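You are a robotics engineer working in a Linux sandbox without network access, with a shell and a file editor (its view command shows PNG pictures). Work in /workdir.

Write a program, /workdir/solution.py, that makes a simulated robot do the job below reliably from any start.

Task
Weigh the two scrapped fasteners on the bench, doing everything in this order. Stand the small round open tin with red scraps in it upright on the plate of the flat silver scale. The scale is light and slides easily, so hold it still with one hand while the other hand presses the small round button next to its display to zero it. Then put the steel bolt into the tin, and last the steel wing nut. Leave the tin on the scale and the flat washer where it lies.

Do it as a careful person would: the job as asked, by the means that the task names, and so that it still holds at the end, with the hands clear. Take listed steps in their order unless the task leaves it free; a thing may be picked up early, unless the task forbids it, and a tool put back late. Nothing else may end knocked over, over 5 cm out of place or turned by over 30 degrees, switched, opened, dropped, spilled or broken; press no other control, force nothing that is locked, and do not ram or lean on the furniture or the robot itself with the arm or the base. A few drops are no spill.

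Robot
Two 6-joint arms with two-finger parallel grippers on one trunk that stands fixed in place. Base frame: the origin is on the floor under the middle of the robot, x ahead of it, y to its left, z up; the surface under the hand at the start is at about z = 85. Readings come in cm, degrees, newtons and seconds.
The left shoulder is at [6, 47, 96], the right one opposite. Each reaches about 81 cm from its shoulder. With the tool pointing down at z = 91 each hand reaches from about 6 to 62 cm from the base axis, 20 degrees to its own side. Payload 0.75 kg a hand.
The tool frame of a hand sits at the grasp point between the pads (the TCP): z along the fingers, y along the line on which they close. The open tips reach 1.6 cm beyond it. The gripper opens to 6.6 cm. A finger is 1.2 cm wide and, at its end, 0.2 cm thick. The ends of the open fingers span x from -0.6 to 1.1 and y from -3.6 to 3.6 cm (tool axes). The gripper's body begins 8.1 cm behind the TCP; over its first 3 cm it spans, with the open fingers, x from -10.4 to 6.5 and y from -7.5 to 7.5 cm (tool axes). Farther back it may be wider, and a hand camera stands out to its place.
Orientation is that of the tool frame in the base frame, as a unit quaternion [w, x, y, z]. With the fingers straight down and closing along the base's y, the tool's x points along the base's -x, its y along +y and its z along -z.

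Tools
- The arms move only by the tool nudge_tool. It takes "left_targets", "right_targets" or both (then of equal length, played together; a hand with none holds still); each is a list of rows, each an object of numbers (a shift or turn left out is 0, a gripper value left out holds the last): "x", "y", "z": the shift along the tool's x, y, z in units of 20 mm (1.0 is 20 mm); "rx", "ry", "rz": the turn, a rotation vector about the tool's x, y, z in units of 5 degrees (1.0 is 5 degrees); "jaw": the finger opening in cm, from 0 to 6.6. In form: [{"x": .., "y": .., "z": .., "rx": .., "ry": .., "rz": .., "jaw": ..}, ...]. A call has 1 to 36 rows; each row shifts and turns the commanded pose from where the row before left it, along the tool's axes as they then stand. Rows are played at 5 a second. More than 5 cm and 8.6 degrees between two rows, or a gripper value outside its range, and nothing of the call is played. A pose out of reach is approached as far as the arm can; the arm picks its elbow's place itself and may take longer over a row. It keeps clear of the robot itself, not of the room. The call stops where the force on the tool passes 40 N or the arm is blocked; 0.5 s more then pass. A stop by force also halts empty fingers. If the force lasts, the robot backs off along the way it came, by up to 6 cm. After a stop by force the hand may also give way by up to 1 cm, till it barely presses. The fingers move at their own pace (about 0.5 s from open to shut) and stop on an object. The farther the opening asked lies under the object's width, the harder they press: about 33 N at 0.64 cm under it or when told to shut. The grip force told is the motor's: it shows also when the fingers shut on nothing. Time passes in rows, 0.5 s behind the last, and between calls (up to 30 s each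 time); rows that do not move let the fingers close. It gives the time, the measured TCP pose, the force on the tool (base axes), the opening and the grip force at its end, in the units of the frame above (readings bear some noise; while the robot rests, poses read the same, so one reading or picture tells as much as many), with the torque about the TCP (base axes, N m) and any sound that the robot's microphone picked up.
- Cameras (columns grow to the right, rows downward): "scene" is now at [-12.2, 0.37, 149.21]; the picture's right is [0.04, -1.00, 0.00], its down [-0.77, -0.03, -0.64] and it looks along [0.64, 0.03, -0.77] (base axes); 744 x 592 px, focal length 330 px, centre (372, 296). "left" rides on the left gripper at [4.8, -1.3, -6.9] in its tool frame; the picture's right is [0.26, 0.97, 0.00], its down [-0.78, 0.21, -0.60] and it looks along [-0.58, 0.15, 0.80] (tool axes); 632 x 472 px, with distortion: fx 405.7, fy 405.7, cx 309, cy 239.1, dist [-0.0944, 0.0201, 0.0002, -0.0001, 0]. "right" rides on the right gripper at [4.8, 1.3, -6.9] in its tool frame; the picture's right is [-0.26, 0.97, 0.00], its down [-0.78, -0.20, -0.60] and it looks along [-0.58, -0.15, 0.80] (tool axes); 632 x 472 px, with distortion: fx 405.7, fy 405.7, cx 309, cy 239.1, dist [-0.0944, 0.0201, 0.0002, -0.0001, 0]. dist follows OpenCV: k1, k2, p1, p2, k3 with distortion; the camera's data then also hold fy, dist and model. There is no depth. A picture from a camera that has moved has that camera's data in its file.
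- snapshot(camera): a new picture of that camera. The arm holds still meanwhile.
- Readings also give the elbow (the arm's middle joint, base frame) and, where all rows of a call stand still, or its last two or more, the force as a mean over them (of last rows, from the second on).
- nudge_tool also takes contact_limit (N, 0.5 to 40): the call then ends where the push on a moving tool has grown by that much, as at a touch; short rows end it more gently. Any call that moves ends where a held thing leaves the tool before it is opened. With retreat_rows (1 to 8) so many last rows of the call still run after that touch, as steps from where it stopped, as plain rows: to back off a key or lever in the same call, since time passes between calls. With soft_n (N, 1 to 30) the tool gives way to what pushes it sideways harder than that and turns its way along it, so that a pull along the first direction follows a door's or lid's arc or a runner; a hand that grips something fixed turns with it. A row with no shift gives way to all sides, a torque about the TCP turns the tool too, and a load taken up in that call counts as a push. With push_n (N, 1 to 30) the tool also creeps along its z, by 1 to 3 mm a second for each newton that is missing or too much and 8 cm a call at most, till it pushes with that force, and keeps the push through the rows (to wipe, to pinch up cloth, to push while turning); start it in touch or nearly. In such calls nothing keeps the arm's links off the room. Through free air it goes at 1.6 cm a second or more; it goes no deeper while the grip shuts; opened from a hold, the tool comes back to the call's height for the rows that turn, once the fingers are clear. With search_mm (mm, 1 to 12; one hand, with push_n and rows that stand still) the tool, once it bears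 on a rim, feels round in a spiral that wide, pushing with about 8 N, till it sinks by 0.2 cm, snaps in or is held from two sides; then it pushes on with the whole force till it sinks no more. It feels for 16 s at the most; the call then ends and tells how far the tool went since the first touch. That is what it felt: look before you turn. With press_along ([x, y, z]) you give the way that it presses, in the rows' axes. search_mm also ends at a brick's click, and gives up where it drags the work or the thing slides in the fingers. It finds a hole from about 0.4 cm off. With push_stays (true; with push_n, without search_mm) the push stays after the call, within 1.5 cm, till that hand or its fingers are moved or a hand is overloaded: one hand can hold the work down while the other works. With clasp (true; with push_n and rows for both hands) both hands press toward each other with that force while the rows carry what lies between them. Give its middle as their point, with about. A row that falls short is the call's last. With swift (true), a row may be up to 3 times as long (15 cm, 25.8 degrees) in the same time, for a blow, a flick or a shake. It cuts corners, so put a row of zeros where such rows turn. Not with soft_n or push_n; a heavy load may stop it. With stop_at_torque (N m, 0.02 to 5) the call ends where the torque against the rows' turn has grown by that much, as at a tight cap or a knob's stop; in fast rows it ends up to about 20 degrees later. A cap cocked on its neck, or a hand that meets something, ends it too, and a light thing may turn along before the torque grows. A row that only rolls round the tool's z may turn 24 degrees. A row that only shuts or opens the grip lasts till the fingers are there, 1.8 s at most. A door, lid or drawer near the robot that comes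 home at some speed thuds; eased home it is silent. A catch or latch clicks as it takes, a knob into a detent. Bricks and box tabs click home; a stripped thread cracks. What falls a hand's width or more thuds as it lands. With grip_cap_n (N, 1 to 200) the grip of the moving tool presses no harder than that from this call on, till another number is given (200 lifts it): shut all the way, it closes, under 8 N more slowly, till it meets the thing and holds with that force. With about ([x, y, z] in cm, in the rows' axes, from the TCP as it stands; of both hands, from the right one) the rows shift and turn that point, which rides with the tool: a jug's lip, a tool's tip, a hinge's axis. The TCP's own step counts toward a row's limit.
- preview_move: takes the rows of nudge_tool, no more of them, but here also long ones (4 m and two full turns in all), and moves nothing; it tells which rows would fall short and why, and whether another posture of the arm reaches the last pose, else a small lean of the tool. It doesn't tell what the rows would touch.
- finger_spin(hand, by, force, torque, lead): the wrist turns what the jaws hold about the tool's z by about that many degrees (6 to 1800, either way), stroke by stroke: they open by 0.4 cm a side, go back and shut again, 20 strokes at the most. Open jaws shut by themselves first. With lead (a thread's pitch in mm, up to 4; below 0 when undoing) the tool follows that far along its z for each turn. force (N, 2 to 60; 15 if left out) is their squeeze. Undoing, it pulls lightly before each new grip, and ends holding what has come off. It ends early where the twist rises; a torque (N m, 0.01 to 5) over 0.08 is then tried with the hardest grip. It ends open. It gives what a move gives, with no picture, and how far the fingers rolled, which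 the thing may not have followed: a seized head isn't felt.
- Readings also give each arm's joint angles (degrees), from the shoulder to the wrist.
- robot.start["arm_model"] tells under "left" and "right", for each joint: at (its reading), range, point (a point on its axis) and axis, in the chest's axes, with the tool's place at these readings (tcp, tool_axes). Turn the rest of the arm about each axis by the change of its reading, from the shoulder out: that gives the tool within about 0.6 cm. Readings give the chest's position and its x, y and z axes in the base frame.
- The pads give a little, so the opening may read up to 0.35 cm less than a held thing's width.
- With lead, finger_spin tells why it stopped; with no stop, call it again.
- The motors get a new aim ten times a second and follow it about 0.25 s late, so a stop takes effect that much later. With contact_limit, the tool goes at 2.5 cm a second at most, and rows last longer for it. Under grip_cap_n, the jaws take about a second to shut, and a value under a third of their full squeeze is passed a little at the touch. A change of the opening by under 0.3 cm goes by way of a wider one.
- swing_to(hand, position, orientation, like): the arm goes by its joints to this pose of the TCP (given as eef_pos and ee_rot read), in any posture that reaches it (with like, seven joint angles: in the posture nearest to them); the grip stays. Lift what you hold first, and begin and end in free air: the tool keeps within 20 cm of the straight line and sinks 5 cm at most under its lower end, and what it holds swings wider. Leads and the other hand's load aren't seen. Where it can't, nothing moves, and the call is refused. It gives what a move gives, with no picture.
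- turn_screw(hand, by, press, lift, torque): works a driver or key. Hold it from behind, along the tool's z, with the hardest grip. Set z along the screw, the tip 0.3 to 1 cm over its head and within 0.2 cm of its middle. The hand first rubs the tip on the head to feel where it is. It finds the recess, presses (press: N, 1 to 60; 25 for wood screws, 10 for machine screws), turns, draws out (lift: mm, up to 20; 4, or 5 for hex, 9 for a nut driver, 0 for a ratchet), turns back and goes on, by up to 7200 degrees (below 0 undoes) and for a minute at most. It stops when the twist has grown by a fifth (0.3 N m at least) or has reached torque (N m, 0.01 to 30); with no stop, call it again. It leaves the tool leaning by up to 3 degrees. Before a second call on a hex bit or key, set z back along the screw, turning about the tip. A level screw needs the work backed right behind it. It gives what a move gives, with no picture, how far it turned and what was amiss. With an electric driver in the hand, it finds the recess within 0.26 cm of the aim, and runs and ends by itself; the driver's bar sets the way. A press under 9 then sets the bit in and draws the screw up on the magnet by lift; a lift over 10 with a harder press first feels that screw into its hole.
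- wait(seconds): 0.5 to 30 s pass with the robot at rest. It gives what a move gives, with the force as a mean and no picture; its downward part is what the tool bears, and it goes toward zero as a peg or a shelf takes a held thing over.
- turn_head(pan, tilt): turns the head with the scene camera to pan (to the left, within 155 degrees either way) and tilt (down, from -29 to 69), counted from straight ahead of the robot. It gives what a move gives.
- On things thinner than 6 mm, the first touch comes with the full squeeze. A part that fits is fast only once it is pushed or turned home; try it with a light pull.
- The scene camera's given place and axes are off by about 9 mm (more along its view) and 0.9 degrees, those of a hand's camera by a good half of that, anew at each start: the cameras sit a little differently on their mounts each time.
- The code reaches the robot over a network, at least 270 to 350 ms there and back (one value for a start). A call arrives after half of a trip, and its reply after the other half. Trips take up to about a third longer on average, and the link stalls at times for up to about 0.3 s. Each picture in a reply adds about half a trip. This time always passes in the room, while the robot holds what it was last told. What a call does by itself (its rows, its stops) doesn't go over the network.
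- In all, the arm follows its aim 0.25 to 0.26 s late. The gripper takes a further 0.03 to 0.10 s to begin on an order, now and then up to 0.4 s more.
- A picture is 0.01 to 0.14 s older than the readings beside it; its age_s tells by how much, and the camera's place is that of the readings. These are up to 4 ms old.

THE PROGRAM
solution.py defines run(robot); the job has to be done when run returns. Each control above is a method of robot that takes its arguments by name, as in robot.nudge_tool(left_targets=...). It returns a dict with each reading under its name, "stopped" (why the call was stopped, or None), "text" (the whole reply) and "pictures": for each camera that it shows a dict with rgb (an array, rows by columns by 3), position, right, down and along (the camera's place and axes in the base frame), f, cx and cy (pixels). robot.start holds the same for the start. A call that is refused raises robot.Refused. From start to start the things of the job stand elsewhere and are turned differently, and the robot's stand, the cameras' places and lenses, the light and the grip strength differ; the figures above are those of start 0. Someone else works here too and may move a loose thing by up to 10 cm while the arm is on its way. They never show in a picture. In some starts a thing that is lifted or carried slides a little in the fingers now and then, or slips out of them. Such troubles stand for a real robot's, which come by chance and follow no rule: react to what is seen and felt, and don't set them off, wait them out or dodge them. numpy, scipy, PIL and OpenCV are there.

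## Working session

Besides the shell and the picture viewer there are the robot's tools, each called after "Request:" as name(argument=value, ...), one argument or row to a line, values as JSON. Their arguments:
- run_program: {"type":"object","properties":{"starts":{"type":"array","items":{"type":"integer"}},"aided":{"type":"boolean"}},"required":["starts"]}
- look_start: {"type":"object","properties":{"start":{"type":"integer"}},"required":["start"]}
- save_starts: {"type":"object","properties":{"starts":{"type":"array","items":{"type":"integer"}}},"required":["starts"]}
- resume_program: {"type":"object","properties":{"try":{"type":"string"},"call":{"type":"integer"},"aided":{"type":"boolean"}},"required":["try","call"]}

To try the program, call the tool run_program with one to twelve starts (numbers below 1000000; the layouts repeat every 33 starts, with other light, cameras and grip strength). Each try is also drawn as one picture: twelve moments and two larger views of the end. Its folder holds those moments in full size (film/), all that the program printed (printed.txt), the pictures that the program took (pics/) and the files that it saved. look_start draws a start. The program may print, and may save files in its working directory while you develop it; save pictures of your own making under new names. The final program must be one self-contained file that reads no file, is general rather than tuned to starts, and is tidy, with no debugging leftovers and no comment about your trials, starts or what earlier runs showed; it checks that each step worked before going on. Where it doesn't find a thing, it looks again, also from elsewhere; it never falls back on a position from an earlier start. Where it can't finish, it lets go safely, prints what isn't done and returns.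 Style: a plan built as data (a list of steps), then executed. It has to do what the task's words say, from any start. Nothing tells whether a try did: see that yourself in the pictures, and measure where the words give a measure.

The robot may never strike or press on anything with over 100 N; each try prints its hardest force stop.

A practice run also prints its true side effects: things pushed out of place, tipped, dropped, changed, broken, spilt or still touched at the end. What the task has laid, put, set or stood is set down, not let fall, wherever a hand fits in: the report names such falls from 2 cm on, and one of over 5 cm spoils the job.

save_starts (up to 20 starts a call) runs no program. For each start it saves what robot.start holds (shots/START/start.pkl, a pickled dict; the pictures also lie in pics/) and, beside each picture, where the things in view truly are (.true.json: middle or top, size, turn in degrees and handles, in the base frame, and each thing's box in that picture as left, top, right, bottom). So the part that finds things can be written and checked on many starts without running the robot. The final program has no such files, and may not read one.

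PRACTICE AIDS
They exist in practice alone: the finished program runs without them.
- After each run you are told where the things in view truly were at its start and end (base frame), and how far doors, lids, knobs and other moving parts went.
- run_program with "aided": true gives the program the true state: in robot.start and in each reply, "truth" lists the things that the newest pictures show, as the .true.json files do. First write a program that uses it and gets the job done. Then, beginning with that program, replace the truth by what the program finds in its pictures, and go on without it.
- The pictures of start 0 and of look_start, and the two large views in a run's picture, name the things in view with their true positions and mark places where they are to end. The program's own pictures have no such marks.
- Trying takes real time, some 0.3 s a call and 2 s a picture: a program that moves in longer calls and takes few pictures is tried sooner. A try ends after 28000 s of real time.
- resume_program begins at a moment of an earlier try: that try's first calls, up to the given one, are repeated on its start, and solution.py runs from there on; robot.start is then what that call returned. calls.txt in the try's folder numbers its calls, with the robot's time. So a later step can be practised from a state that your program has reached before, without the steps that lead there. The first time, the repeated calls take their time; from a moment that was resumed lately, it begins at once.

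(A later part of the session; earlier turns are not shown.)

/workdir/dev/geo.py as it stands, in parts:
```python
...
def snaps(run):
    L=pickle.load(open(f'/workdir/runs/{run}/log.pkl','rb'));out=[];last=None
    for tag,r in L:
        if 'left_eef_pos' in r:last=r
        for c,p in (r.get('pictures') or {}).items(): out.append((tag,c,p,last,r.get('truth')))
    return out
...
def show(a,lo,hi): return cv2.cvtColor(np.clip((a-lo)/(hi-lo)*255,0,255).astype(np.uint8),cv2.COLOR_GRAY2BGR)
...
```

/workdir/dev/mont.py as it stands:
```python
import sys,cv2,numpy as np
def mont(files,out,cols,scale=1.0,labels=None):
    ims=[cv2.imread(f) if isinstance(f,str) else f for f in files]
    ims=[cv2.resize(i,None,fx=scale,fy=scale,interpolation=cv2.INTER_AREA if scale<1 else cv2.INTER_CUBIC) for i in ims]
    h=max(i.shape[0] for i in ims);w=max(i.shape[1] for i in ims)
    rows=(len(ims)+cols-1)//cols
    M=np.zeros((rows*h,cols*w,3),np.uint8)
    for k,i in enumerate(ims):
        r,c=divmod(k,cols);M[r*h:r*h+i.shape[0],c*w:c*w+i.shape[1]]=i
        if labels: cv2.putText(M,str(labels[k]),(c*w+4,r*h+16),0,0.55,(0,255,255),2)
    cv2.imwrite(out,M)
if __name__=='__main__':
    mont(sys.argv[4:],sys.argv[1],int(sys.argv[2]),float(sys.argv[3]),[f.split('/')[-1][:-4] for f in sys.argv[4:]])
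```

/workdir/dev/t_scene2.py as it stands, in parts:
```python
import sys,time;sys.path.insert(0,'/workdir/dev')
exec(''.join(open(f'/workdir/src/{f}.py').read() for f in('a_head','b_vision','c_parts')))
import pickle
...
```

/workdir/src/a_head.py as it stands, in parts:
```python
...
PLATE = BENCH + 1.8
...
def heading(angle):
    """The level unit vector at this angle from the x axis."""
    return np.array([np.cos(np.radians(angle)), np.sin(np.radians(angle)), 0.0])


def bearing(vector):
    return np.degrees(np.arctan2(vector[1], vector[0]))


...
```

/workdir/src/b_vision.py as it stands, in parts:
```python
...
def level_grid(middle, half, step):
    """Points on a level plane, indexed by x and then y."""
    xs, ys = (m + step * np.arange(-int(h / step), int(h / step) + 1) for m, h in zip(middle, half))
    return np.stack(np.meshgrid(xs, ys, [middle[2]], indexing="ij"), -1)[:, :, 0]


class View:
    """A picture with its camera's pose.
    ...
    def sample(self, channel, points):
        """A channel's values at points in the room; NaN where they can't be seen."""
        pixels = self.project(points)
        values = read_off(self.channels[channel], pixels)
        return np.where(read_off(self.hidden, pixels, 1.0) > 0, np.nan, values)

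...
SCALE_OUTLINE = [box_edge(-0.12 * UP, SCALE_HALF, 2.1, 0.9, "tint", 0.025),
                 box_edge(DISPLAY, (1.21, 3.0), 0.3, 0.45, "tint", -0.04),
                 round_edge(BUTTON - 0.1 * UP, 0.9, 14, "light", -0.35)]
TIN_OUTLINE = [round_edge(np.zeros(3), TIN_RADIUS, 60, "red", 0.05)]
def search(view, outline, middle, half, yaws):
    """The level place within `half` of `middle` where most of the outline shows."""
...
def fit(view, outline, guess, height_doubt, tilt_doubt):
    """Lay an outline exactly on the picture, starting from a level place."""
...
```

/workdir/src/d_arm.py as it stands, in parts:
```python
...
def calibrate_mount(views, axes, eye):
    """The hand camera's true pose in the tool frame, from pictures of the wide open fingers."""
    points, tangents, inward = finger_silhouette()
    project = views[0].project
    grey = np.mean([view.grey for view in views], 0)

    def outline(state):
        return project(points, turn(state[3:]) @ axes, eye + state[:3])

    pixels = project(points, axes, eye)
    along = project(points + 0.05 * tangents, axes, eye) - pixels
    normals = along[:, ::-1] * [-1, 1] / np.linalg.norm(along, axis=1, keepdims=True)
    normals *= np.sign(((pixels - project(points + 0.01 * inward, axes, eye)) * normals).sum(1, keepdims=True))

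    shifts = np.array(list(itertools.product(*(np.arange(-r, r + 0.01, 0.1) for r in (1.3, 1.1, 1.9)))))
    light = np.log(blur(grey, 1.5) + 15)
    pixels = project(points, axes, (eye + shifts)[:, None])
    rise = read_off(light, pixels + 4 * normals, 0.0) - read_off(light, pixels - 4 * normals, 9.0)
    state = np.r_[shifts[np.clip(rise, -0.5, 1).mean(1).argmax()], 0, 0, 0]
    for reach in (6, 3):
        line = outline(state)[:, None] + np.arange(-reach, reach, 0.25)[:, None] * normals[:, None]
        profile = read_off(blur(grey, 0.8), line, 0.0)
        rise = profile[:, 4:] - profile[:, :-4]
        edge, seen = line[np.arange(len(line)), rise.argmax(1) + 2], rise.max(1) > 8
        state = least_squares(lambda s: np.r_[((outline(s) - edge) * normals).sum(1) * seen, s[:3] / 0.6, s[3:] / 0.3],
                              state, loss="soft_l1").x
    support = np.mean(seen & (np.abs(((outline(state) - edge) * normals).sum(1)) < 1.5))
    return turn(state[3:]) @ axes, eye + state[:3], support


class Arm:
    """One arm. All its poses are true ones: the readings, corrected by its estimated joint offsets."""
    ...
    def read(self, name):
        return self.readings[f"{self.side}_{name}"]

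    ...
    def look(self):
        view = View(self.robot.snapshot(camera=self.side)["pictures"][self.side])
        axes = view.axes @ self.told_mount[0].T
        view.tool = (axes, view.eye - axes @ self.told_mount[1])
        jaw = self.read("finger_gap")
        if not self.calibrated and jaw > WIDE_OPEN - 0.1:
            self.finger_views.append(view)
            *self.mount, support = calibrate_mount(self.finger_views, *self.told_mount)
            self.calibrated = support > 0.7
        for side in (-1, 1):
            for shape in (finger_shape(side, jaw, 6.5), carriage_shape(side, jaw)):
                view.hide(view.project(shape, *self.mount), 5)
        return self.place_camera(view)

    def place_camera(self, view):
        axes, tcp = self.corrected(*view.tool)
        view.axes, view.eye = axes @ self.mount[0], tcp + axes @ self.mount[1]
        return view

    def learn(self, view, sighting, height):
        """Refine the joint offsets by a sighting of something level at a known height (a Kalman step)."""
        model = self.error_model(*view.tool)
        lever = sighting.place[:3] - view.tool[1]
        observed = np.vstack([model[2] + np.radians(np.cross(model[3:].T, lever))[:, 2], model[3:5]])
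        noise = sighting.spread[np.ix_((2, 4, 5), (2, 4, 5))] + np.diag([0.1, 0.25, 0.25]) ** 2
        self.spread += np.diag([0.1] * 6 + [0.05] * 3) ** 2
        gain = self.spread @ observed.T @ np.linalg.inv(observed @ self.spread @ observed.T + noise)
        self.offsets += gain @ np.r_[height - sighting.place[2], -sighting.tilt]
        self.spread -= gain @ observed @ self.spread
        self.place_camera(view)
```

Request:
run_program(
  starts=[46,47,55,60,44,53],
  aided=true,
)

```text
start 46: the program ran to its end; ended at 64 s after 39 calls; force stops 0; side effects: none; picture: runs/007_start46/film.png
truly, at the start (base frame, cm): scrap tin middle [28.4, 37.1, 88.5], turned 173.0 degrees; check scale pan top [38.6, 2.3, 86.8], turned -80.0 degrees; check scale middle [36.8, 2.0, 85.9], turned -80.0 degrees; check scale tare button middle [29.3, -4.9, 86.9], slid to -0.0 (shut 0.0, open 0.2); bolt middle [22.9, -16.9, 85.9], turned -30.0 degrees; wing nut middle [50.8, -21.9, 86.0], turned 14.0 degrees; washer middle [27.0, 20.7, 85.1], turned -90.0 degrees; used post cap middle [28.4, 37.1, 86.0], turned 173.0 degrees; used post cap middle [29.2, 39.0, 86.0], turned 173.0 degrees; right bench drawer middle [37.9, 10.0, 71.9], slid to 0.0 (shut 0.0, open 38.0)
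truly, at the end (base frame, cm): scrap tin middle [28.4, 37.1, 88.5], turned 173.0 degrees; check scale pan top [38.6, 2.3, 86.8], turned -80.0 degrees; check scale middle [36.8, 2.0, 85.9], turned -80.0 degrees; check scale tare button middle [29.3, -4.9, 86.9], slid to -0.0 (shut 0.0, open 0.2); bolt middle [22.9, -16.9, 85.9], turned -30.0 degrees; wing nut middle [50.8, -21.9, 86.0], turned 14.0 degrees; used post cap middle [29.2, 39.0, 86.0], turned 173.0 degrees; washer middle [27.0, 20.7, 85.1], turned -90.0 degrees; dark tray middle [61.5, 53.0, 87.5], turned -89.0 degrees
truly, parts that move: check scale tare button slides from 0 (shut) to 2 (open) mm: -0 at the start, -0 to -0 on the way, -0 at the end; right bench drawer slides from 0 (shut) to 380 (open) mm: 0 at the start, 0 to 0 on the way, 0 at the end; lane dial turns from -135 (shut) to 135 (open) degrees: -135 at the start, -135 to -135 on the way, -135 at the end; direction dial turns from -40 (shut) to 40 (open) degrees: 40 at the start, 40 to 40 on the way, 40 at the end; START key slides from 0 (shut) to 5 (open) mm: -0 at the start, -0 to -0 on the way, -0 at the end; STOP key slides from 0 (shut) to 5 (open) mm: -0 at the start, -0 to -0 on the way, -0 at the end; main switch of the conveyor turns from -40 (shut) to 40 (open) degrees: -40 at the start, -40 to -40 on the way, -40 at the end; clamp dial turns from -40 (shut) to 40 (open) degrees: -40 at the start, -40 to -40 on the way, -40 at the end
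left True [ 0.77 -0.9   0.14 -3.17] [ 0.35 -1.91] 0.84 [-0.45 -1.06 -0.   -3.57] [ 0.01 -0.07] 0.84 [ 0.   -0.32  0.08 -1.87  0.6   0.    0.    0.    0.02]
right True [ 0.82 -1.27 -0.1  -1.16] [-1.34 -0.53] 0.91 [ 0.49 -0.5   0.   -0.96] [-0.05 -0.03] 0.91 [ 0.   -0.08 -0.3   0.91 -0.61 -0.    0.    0.   -0.01]

start 47: the program ran to its end; ended at 63 s after 40 calls; force stops 0; side effects: none; picture: runs/007_start47/film.png
truly, at the start (base frame, cm): scrap tin middle [37.3, 19.5, 88.5], turned 86.0 degrees; check scale pan top [44.8, 4.7, 86.8], turned -90.0 degrees; check scale middle [43.0, 4.7, 85.9], turned -90.0 degrees; check scale tare button middle [34.4, -0.8, 86.9], slid to -0.0 (shut 0.0, open 0.2); bolt middle [22.7, -6.5, 85.9], turned -167.0 degrees; wing nut middle [45.3, -12.4, 86.0], turned 14.0 degrees; used post cap middle [35.3, 20.2, 86.0], turned 86.0 degrees; washer middle [27.0, 23.7, 85.1], turned -90.0 degrees; used post cap middle [37.3, 19.5, 86.0], turned 86.0 degrees; used post cap middle [39.3, 18.8, 86.0], turned 86.0 degrees; right bench drawer middle [37.9, 5.0, 71.9], slid to 0.0 (shut 0.0, open 38.0)
truly, at the end (base frame, cm): scrap tin middle [37.3, 19.5, 88.5], turned 86.0 degrees; check scale pan top [44.8, 4.7, 86.8], turned -90.0 degrees; check scale middle [43.0, 4.7, 85.9], turned -90.0 degrees; check scale tare button middle [34.4, -0.8, 86.9], slid to -0.0 (shut 0.0, open 0.2); bolt middle [22.7, -6.5, 85.9], turned -167.0 degrees; wing nut middle [45.3, -12.4, 86.0], turned 14.0 degrees; washer middle [27.0, 23.7, 85.1], turned -90.0 degrees; used post cap middle [39.3, 18.8, 86.0], turned 86.0 degrees; dark tray middle [61.5, 48.0, 87.5], turned -89.0 degrees
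truly, parts that move: check scale tare button slides from 0 (shut) to 2 (open) mm: -0 at the start, -0 to -0 on the way, -0 at the end; right bench drawer slides from 0 (shut) to 380 (open) mm: 0 at the start, 0 to 0 on the way, 0 at the end; lane dial turns from -135 (shut) to 135 (open) degrees: -135 at the start, -135 to -135 on the way, -135 at the end; direction dial turns from -40 (shut) to 40 (open) degrees: 40 at the start, 40 to 40 on the way, 40 at the end; power switch of the date coder turns from 8 (shut) to -8 (open) degrees: 8 at the start, 8 to 8 on the way, 8 at the end
left True [-0.93 -1.29 -0.51 -3.48] [-1.09  2.97] 0.85 [-0.33 -0.53  0.03 -3.03] [0.02 0.12] 0.29 [ 0.    0.11 -0.14  3.02 -0.51 -0.03  0.    0.   -0.02]
right True [ 0.34  0.47  0.21 -0.22] [ 1.17 -1.51] 0.92 [-0.64 -0.38 -0.   -0.22] [ 0.04 -0.04] 0.92 [ 0.   -0.49  0.43  0.84  1.66  0.13  0.    0.    0.05]

start 55: the program ran to its end; ended at 54 s after 37 calls; force stops 0; side effects: none; picture: runs/007_start55/film.png
truly, at the start (base frame, cm): scrap tin middle [35.9, 45.8, 88.5], turned 152.0 degrees; check scale pan top [39.4, 16.4, 86.8], turned -65.0 degrees; check scale middle [37.8, 15.6, 85.9], turned -65.0 degrees; check scale tare button middle [32.4, 6.9, 86.9], slid to -0.0 (shut 0.0, open 0.2); bolt middle [22.3, -15.2, 85.9], turned -150.0 degrees; wing nut middle [35.7, -12.0, 86.0], turned 63.0 degrees; washer middle [27.0, 34.3, 85.1], turned -90.0 degrees; used post cap middle [35.9, 45.8, 86.0], turned 152.0 degrees; used post cap middle [37.4, 47.3, 86.0], turned 152.0 degrees
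truly, at the end (base frame, cm): scrap tin middle [35.9, 45.8, 88.5], turned 152.0 degrees; check scale pan top [39.4, 16.4, 86.8], turned -65.0 degrees; check scale middle [37.8, 15.6, 85.9], turned -65.0 degrees; check scale tare button middle [32.4, 6.9, 86.9], slid to -0.0 (shut 0.0, open 0.2); bolt middle [22.3, -15.2, 85.9], turned -150.0 degrees; wing nut middle [35.7, -12.0, 86.0], turned 63.0 degrees; used post cap middle [37.4, 47.3, 86.0], turned 152.0 degrees; washer middle [27.0, 34.3, 85.1], turned -90.0 degrees; dark tray middle [61.5, 53.0, 87.5], turned -88.0 degrees
truly, parts that move: check scale tare button slides from 0 (shut) to 2 (open) mm: -0 at the start, -0 to -0 on the way, -0 at the end; right bench drawer slides from 0 (shut) to 380 (open) mm: 0 at the start, 0 to 0 on the way, 0 at the end; lane dial turns from -135 (shut) to 135 (open) degrees: -135 at the start, -135 to -135 on the way, -135 at the end
left True [-0.62  1.68 -0.51  3.38] [0.8  2.34] 0.96 [0.84 1.19 0.02 3.37] [0.02 0.07] 0.96 [ 0.   -0.03 -0.41  1.6  -1.33 -0.03  0.    0.   -0.04]
right True [0.18 2.44 1.41 4.01] [ 1.89 -4.52] 0.88 [ 0.89  2.86 -0.08  3.85] [-0.05  0.04] 0.25 [ 0.   -0.63  0.88  3.36  2.89  0.83  0.    0.    0.09]

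start 60: the program ran to its end; ended at 63 s after 36 calls; force stops 0; side effects: none; picture: runs/007_start60/film.png
truly, at the start (base frame, cm): scrap tin middle [30.9, 18.8, 88.5], turned -62.0 degrees; check scale pan top [49.8, -7.6, 86.8], turned -76.0 degrees; check scale middle [48.1, -8.0, 85.9], turned -76.0 degrees; check scale tare button middle [41.1, -15.4, 86.9], slid to -0.0 (shut 0.0, open 0.2); bolt middle [23.6, -20.8, 85.9], turned 9.0 degrees; wing nut middle [56.7, -29.5, 86.0], turned -135.0 degrees; washer middle [27.0, 7.7, 85.1], turned -90.0 degrees; used post cap middle [28.8, 18.4, 86.0], turned -62.0 degrees; used post cap middle [30.9, 18.8, 86.0], turned -62.0 degrees; used post cap middle [33.0, 19.2, 86.0], turned -62.0 degrees; right bench drawer middle [37.9, 0.0, 71.9], slid to 0.0 (shut 0.0, open 38.0)
truly, at the end (base frame, cm): scrap tin middle [30.9, 18.8, 88.5], turned -62.0 degrees; check scale pan top [49.8, -7.6, 86.8], turned -76.0 degrees; check scale middle [48.1, -8.0, 85.9], turned -76.0 degrees; check scale tare button middle [41.1, -15.4, 86.9], slid to -0.0 (shut 0.0, open 0.2); bolt middle [23.6, -20.8, 85.9], turned 9.0 degrees; wing nut middle [55.5, -23.1, 86.0], turned -139.0 degrees; used post cap middle [30.9, 18.8, 86.0], turned -62.0 degrees; used post cap middle [33.0, 19.2, 86.0], turned -62.0 degrees; dark tray middle [61.5, 43.0, 87.5], turned -88.0 degrees; sample battery middle [55.3, 76.4, 89.6], turned -88.0 degrees
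truly, parts that move: check scale tare button slides from 0 (shut) to 2 (open) mm: -0 at the start, -0 to -0 on the way, -0 at the end; right bench drawer slides from 0 (shut) to 380 (open) mm: 0 at the start, 0 to 0 on the way, 0 at the end; lane dial turns from -135 (shut) to 135 (open) degrees: -135 at the start, -135 to -135 on the way, -135 at the end; direction dial turns from -40 (shut) to 40 (open) degrees: 40 at the start, 40 to 40 on the way, 40 at the end; START key slides from 0 (shut) to 5 (open) mm: -0 at the start, -0 to -0 on the way, -0 at the end; clamp dial turns from -40 (shut) to 40 (open) degrees: -40 at the start, -40 to -40 on the way, -40 at the end; STOP key slides from 0 (shut) to 5 (open) mm: -0 at the start, -0 to -0 on the way, -0 at the end; main switch of the conveyor turns from -40 (shut) to 40 (open) degrees: -40 at the start, -40 to -40 on the way, -40 at the end
left True [ 0.77 -0.49  0.73 -0.48] [ 0.67 -3.13] 0.88 [ 0.69 -0.38 -0.02 -0.23] [-0.04  0.06] 0.31 [ 0.   -0.23  0.2  -2.73  0.72 -0.93  0.    0.    0.02]
right True [0.8  0.11 0.03 2.5 ] [-1.39 -1.92] 0.88 [-0.45  0.82  0.01  2.69] [-0.06 -0.07] 0.88 [ 0.   -0.34 -0.03  2.18  0.51 -0.02  0.    0.    0.02]

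start 44: the program ran to its end; ended at 64 s after 38 calls; force stops 0; side effects: none; picture: runs/007_start44/film.png
truly, at the start (base frame, cm): scrap tin middle [33.4, 56.5, 88.5], turned 75.0 degrees; check scale pan top [36.1, 17.5, 86.8], turned -96.0 degrees; check scale middle [34.3, 17.7, 85.9], turned -96.0 degrees; check scale tare button middle [25.1, 13.2, 86.9], slid to -0.0 (shut 0.0, open 0.2); bolt middle [44.0, -9.4, 85.9], turned -32.0 degrees; wing nut middle [56.1, 3.5, 86.0], turned 130.0 degrees; washer middle [27.0, 37.0, 85.1], turned -90.0 degrees; used post cap middle [35.2, 55.4, 86.0], turned 75.0 degrees; used post cap middle [33.4, 56.5, 86.0], turned 75.0 degrees; used post cap middle [31.6, 57.6, 86.0], turned 75.0 degrees
truly, at the end (base frame, cm): scrap tin middle [33.4, 56.5, 88.5], turned 75.0 degrees; check scale pan top [36.1, 17.5, 86.8], turned -96.0 degrees; check scale middle [34.3, 17.7, 85.9], turned -96.0 degrees; check scale tare button middle [25.1, 13.2, 86.9], slid to -0.0 (shut 0.0, open 0.2); bolt middle [44.0, -9.4, 85.9], turned -32.0 degrees; wing nut middle [56.1, 3.5, 86.0], turned 130.0 degrees; washer middle [27.0, 37.0, 85.1], turned -90.0 degrees; dark tray middle [61.5, 53.0, 87.5], turned -88.0 degrees
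truly, parts that move: check scale tare button slides from 0 (shut) to 2 (open) mm: -0 at the start, -0 to -0 on the way, -0 at the end; right bench drawer slides from 0 (shut) to 380 (open) mm: 0 at the start, 0 to 0 on the way, 0 at the end; lane dial turns from -135 (shut) to 135 (open) degrees: -135 at the start, -135 to -135 on the way, -135 at the end; direction dial turns from -40 (shut) to 40 (open) degrees: 40 at the start, 40 to 40 on the way, 40 at the end; power switch of the date coder turns from 8 (shut) to -8 (open) degrees: 8 at the start, 8 to 8 on the way, 8 at the end; clamp dial turns from -40 (shut) to 40 (open) degrees: -40 at the start, -40 to -40 on the way, -40 at the end
left True [-0.95 -0.53 -0.46  0.69] [-1.44  2.26] 0.93 [0.44 0.28 0.01 0.41] [-0.04  0.04] 0.92 [ 0.   -0.04 -0.02  2.58  0.19 -0.02  0.    0.    0.01]
right True [-0.67 -0.22 -0.76 -1.52] [1.48 3.54] 0.9 [-0.37 -0.69  0.02 -0.74] [-0.03  0.16] 0.39 [ 0.   -0.14  0.18 -3.16  0.54 -1.38  0.    0.    0.02]

start 53: the program ran to its end; ended at 62 s after 36 calls; force stops 0; side effects: none; picture: runs/007_start53/film.png
truly, at the start (base frame, cm): scrap tin middle [24.8, 53.3, 88.5], turned -32.0 degrees; check scale pan top [39.1, 15.2, 86.8], turned -102.0 degrees; check scale middle [37.3, 15.6, 85.9], turned -102.0 degrees; check scale tare button middle [27.7, 12.1, 86.9], slid to -0.0 (shut 0.0, open 0.2); bolt middle [41.3, -7.0, 85.9], turned -172.0 degrees; wing nut middle [50.8, 0.2, 86.0], turned -141.0 degrees; washer middle [27.0, 37.4, 85.1], turned -90.0 degrees; used post cap middle [26.4, 54.7, 86.0], turned -32.0 degrees; dark tray middle [61.5, 53.0, 87.5], turned -88.0 degrees; STOP key middle [80.0, -45.0, 93.1], slid to -0.0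 (shut 0.0, open 0.5)
truly, at the end (base frame, cm): scrap tin middle [24.8, 53.3, 88.5], turned -32.0 degrees; check scale pan top [39.1, 15.2, 86.8], turned -102.0 degrees; check scale middle [37.3, 15.6, 85.9], turned -102.0 degrees; check scale tare button middle [27.7, 12.1, 86.9], slid to -0.0 (shut 0.0, open 0.2); bolt middle [41.3, -7.0, 85.9], turned -172.0 degrees; wing nut middle [50.8, 0.2, 86.0], turned -141.0 degrees; used post cap middle [26.4, 54.7, 86.0], turned -32.0 degrees; washer middle [27.0, 37.4, 85.1], turned -90.0 degrees; dark tray middle [61.5, 53.0, 87.5], turned -88.0 degrees
truly, parts that move: check scale tare button slides from 0 (shut) to 2 (open) mm: -0 at the start, -0 to -0 on the way, -0 at the end; STOP key slides from 0 (shut) to 5 (open) mm: -0 at the start, -0 to -0 on the way, -0 at the end; right bench drawer slides from 0 (shut) to 380 (open) mm: 0 at the start, 0 to 0 on the way, 0 at the end; lane dial turns from -135 (shut) to 135 (open) degrees: -135 at the start, -135 to -135 on the way, -135 at the end; direction dial turns from -40 (shut) to 40 (open) degrees: 40 at the start, 40 to 40 on the way, 40 at the end; power switch of the date coder turns from 8 (shut) to -8 (open) degrees: 8 at the start, 8 to 8 on the way, 8 at the end; clamp dial turns from -40 (shut) to 40 (open) degrees: -40 at the start, -40 to -40 on the way, -40 at the end
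left True [-0.44 -0.49 -0.29 -1.34] [-1.17  1.45] 0.84 [ 0.43  0.18  0.   -1.49] [-0.06  0.08] 0.81 [ 0.   -0.05 -0.01  1.76  0.23 -0.01  0.    0.    0.01]
right True [ 0.41 -1.17 -0.95 -0.91] [-1.19  0.37] 0.88 [ 0.57 -0.68  0.   -0.9 ] [-0.02  0.01] 0.9 [ 0.   -0.45 -0.41 -0.05 -0.37  0.    0.    0.    0.  ]
```

```bash
cd /workdir; python - <<'EOF'
p='/workdir/src/d_arm.py';s=open(p).read()
s=s.replace('''        """Refine the joint offsets by a sighting of something level at a known height (a Kalman step)."""
''','''        """Refine the joint offsets by a sighting of something level at a known height (a Kalman step).

        Returns the thing's place as it follows from the new offsets.
        """
''')
s=s.replace('''        self.spread -= gain @ observed @ self.spread
        self.place_camera(view)
''','''        self.spread -= gain @ observed @ self.spread
        middle, direction = np.array([sighting.place[:3] - view.eye, heading(sighting.place[3])]) @ view.axes
        self.place_camera(view)
        return np.r_[(view.eye + view.axes @ middle)[:2], height, bearing(view.axes @ direction)]
''')
open(p,'w').write(s)
EOF
cat > dev/load.py <<'EOF'
import sys,glob,pickle,time;sys.path.insert(0,'/workdir/dev')
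exec(''.join(open(f'/workdir/src/{f}.py').read() for f in('a_head','b_vision','c_parts','d_arm')))
from mont import mont
from geo import show
np.set_printoptions(precision=2,suppress=True,linewidth=200)
class Fake:
    def snapshot(s,camera): return s.r
def replay(run):
    """yield (tag, arm or None, view, truth, rgb) of a collection run"""
    L=pickle.load(open(f'{run}/log.pkl','rb'));f=Fake();rd=dict(L[0][2]);arms={h:Arm(f,rd,h) for h in('left','right')};T={}
    for tag,kw,r in L:
        for t in r.get('truth') or []:T[t['name']]=t
        if not tag.startswith('snapshot'): rd.update(r);continue
        c=kw['camera'];tag=tag[9:]
        if c=='scene': yield tag,None,View(r['pictures'][c]),T,r['pictures'][c]['rgb'];continue
        f.r=r;a=arms[c];v=a.look()
        if tag=='scale':
            sc=T['check scale'];scale=np.r_[sc['centre'][:2],PLATE,sc['yaw']+90]
            s=fit(v,SCALE_OUTLINE,search(v,SCALE_OUTLINE,scale,(5,5),scale[3]+np.arange(-6,7,3)),2,5);a.scale=a.learn(v,s,PLATE)
        yield tag,a,v,T,r['pictures'][c]['rgb']
def cached(run):
    import os
    fn=f'{run}/views.pkl'
    if not os.path.exists(fn):
        out=[]
        for tag,a,v,T,rgb in replay(run):
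            out.append((tag,a and a.side,v.axes,v.eye,v.focal,v.centre,v.k1,v.k2,v.hidden.astype(bool),dict(T),rgb))
        pickle.dump(out,open(fn,'wb'))
    for tag,side,axes,eye,focal,centre,k1,k2,hid,T,rgb in pickle.load(open(fn,'rb')):
        v=View(dict(rgb=rgb,right=axes[:,0],down=axes[:,1],along=axes[:,2],position=eye,f=focal[0],fy=focal[1],cx=centre[0],cy=centre[1],dist=(k1,k2)));v.hidden=hid.astype(np.float32)
        yield tag,side,v,T,rgb
EOF
cat > dev/t_look.py <<'EOF'
exec(open('/workdir/dev/load.py').read())
ims=[];lab=[];raw=[]
for run in sorted(glob.glob('/workdir/runs/007_*')):
    for tag,side,v,T,rgb in cached(run):
        n=tag[:-3]
        if n=='scrap tin':
            c=np.r_[T[n]['centre'][:2],92];g=search(v,TIN_OUTLINE,c,(6,6),[0]);s=fit(v,TIN_OUTLINE,g,1,1.5);print(run[-2:],tag,s.place[:3]-c,s.tilt,round(s.support,2),np.sqrt(np.diag(s.spread))[[2,4,5]]);raw.append(rgb[...,::-1])
        if tag=='scale':raw.append(rgb[...,::-1])
        if n in('bolt','wing nut','washer') and tag.endswith('21'):
            g=level_grid(np.r_[T[n]['centre'][:2],85.7],(5.5,5.5),.05)
            l,t=(np.nan_to_num(v.sample(k,g)) for k in('light','tint'));m=l>0
            ims+=[show(l,np.median(l[m])-.8,np.median(l[m])+.4),show(t,np.median(t[m])-.03,np.median(t[m])+.07)];lab+=[run[-2:]+n,'']
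mont(ims,'/workdir/dev/a.png',6,1,lab);mont(raw,'/workdir/dev/b.png',4,.45)
EOF
python dev/t_look.py
```

```text
44 scrap tin 21 [-0.22  0.65 -0.03] [-0.8  -0.71] 0.88 [0.12 0.92 0.97]
44 scrap tin 15 [-0.12  0.74 -0.17] [-1.59 -0.49] 0.78 [0.31 0.88 0.85]
46 scrap tin 21 [-0.21 -0.77 -0.31] [-0.59  0.2 ] 0.83 [0.14 0.96 0.92]
46 scrap tin 15 [-0.39 -0.33  0.19] [1.02 0.51] 0.8 [0.44 0.85 0.76]
47 scrap tin 21 [ 0.57  0.21 -0.14] [-1.06 -1.08] 0.85 [0.12 0.98 1.02]
47 scrap tin 15 [ 0.7   0.39 -0.16] [-2.02 -1.62] 0.87 [0.07 0.75 0.78]
53 scrap tin 21 [-0.15  0.23 -0.07] [-0.08 -0.48] 0.82 [0.11 0.92 1.01]
53 scrap tin 15 [-0.02  0.37 -0.28] [2.12 1.28] 0.88 [0.09 0.76 0.78]
55 scrap tin 21 [ 0.64  0.48 -0.02] [-0.21 -0.13] 0.92 [0.1  0.93 0.92]
55 scrap tin 15 [0.64 0.45 0.03] [-0.1   0.07] 0.93 [0.08 0.71 0.7 ]
60 scrap tin 21 [-0.7  -0.94 -0.22] [-0.02 -2.28] 0.88 [0.12 0.98 1.02]
60 scrap tin 15 [-0.45 -2.45 -1.26] [7.03 5.43] 0.52 [0.21 0.75 0.89]
```

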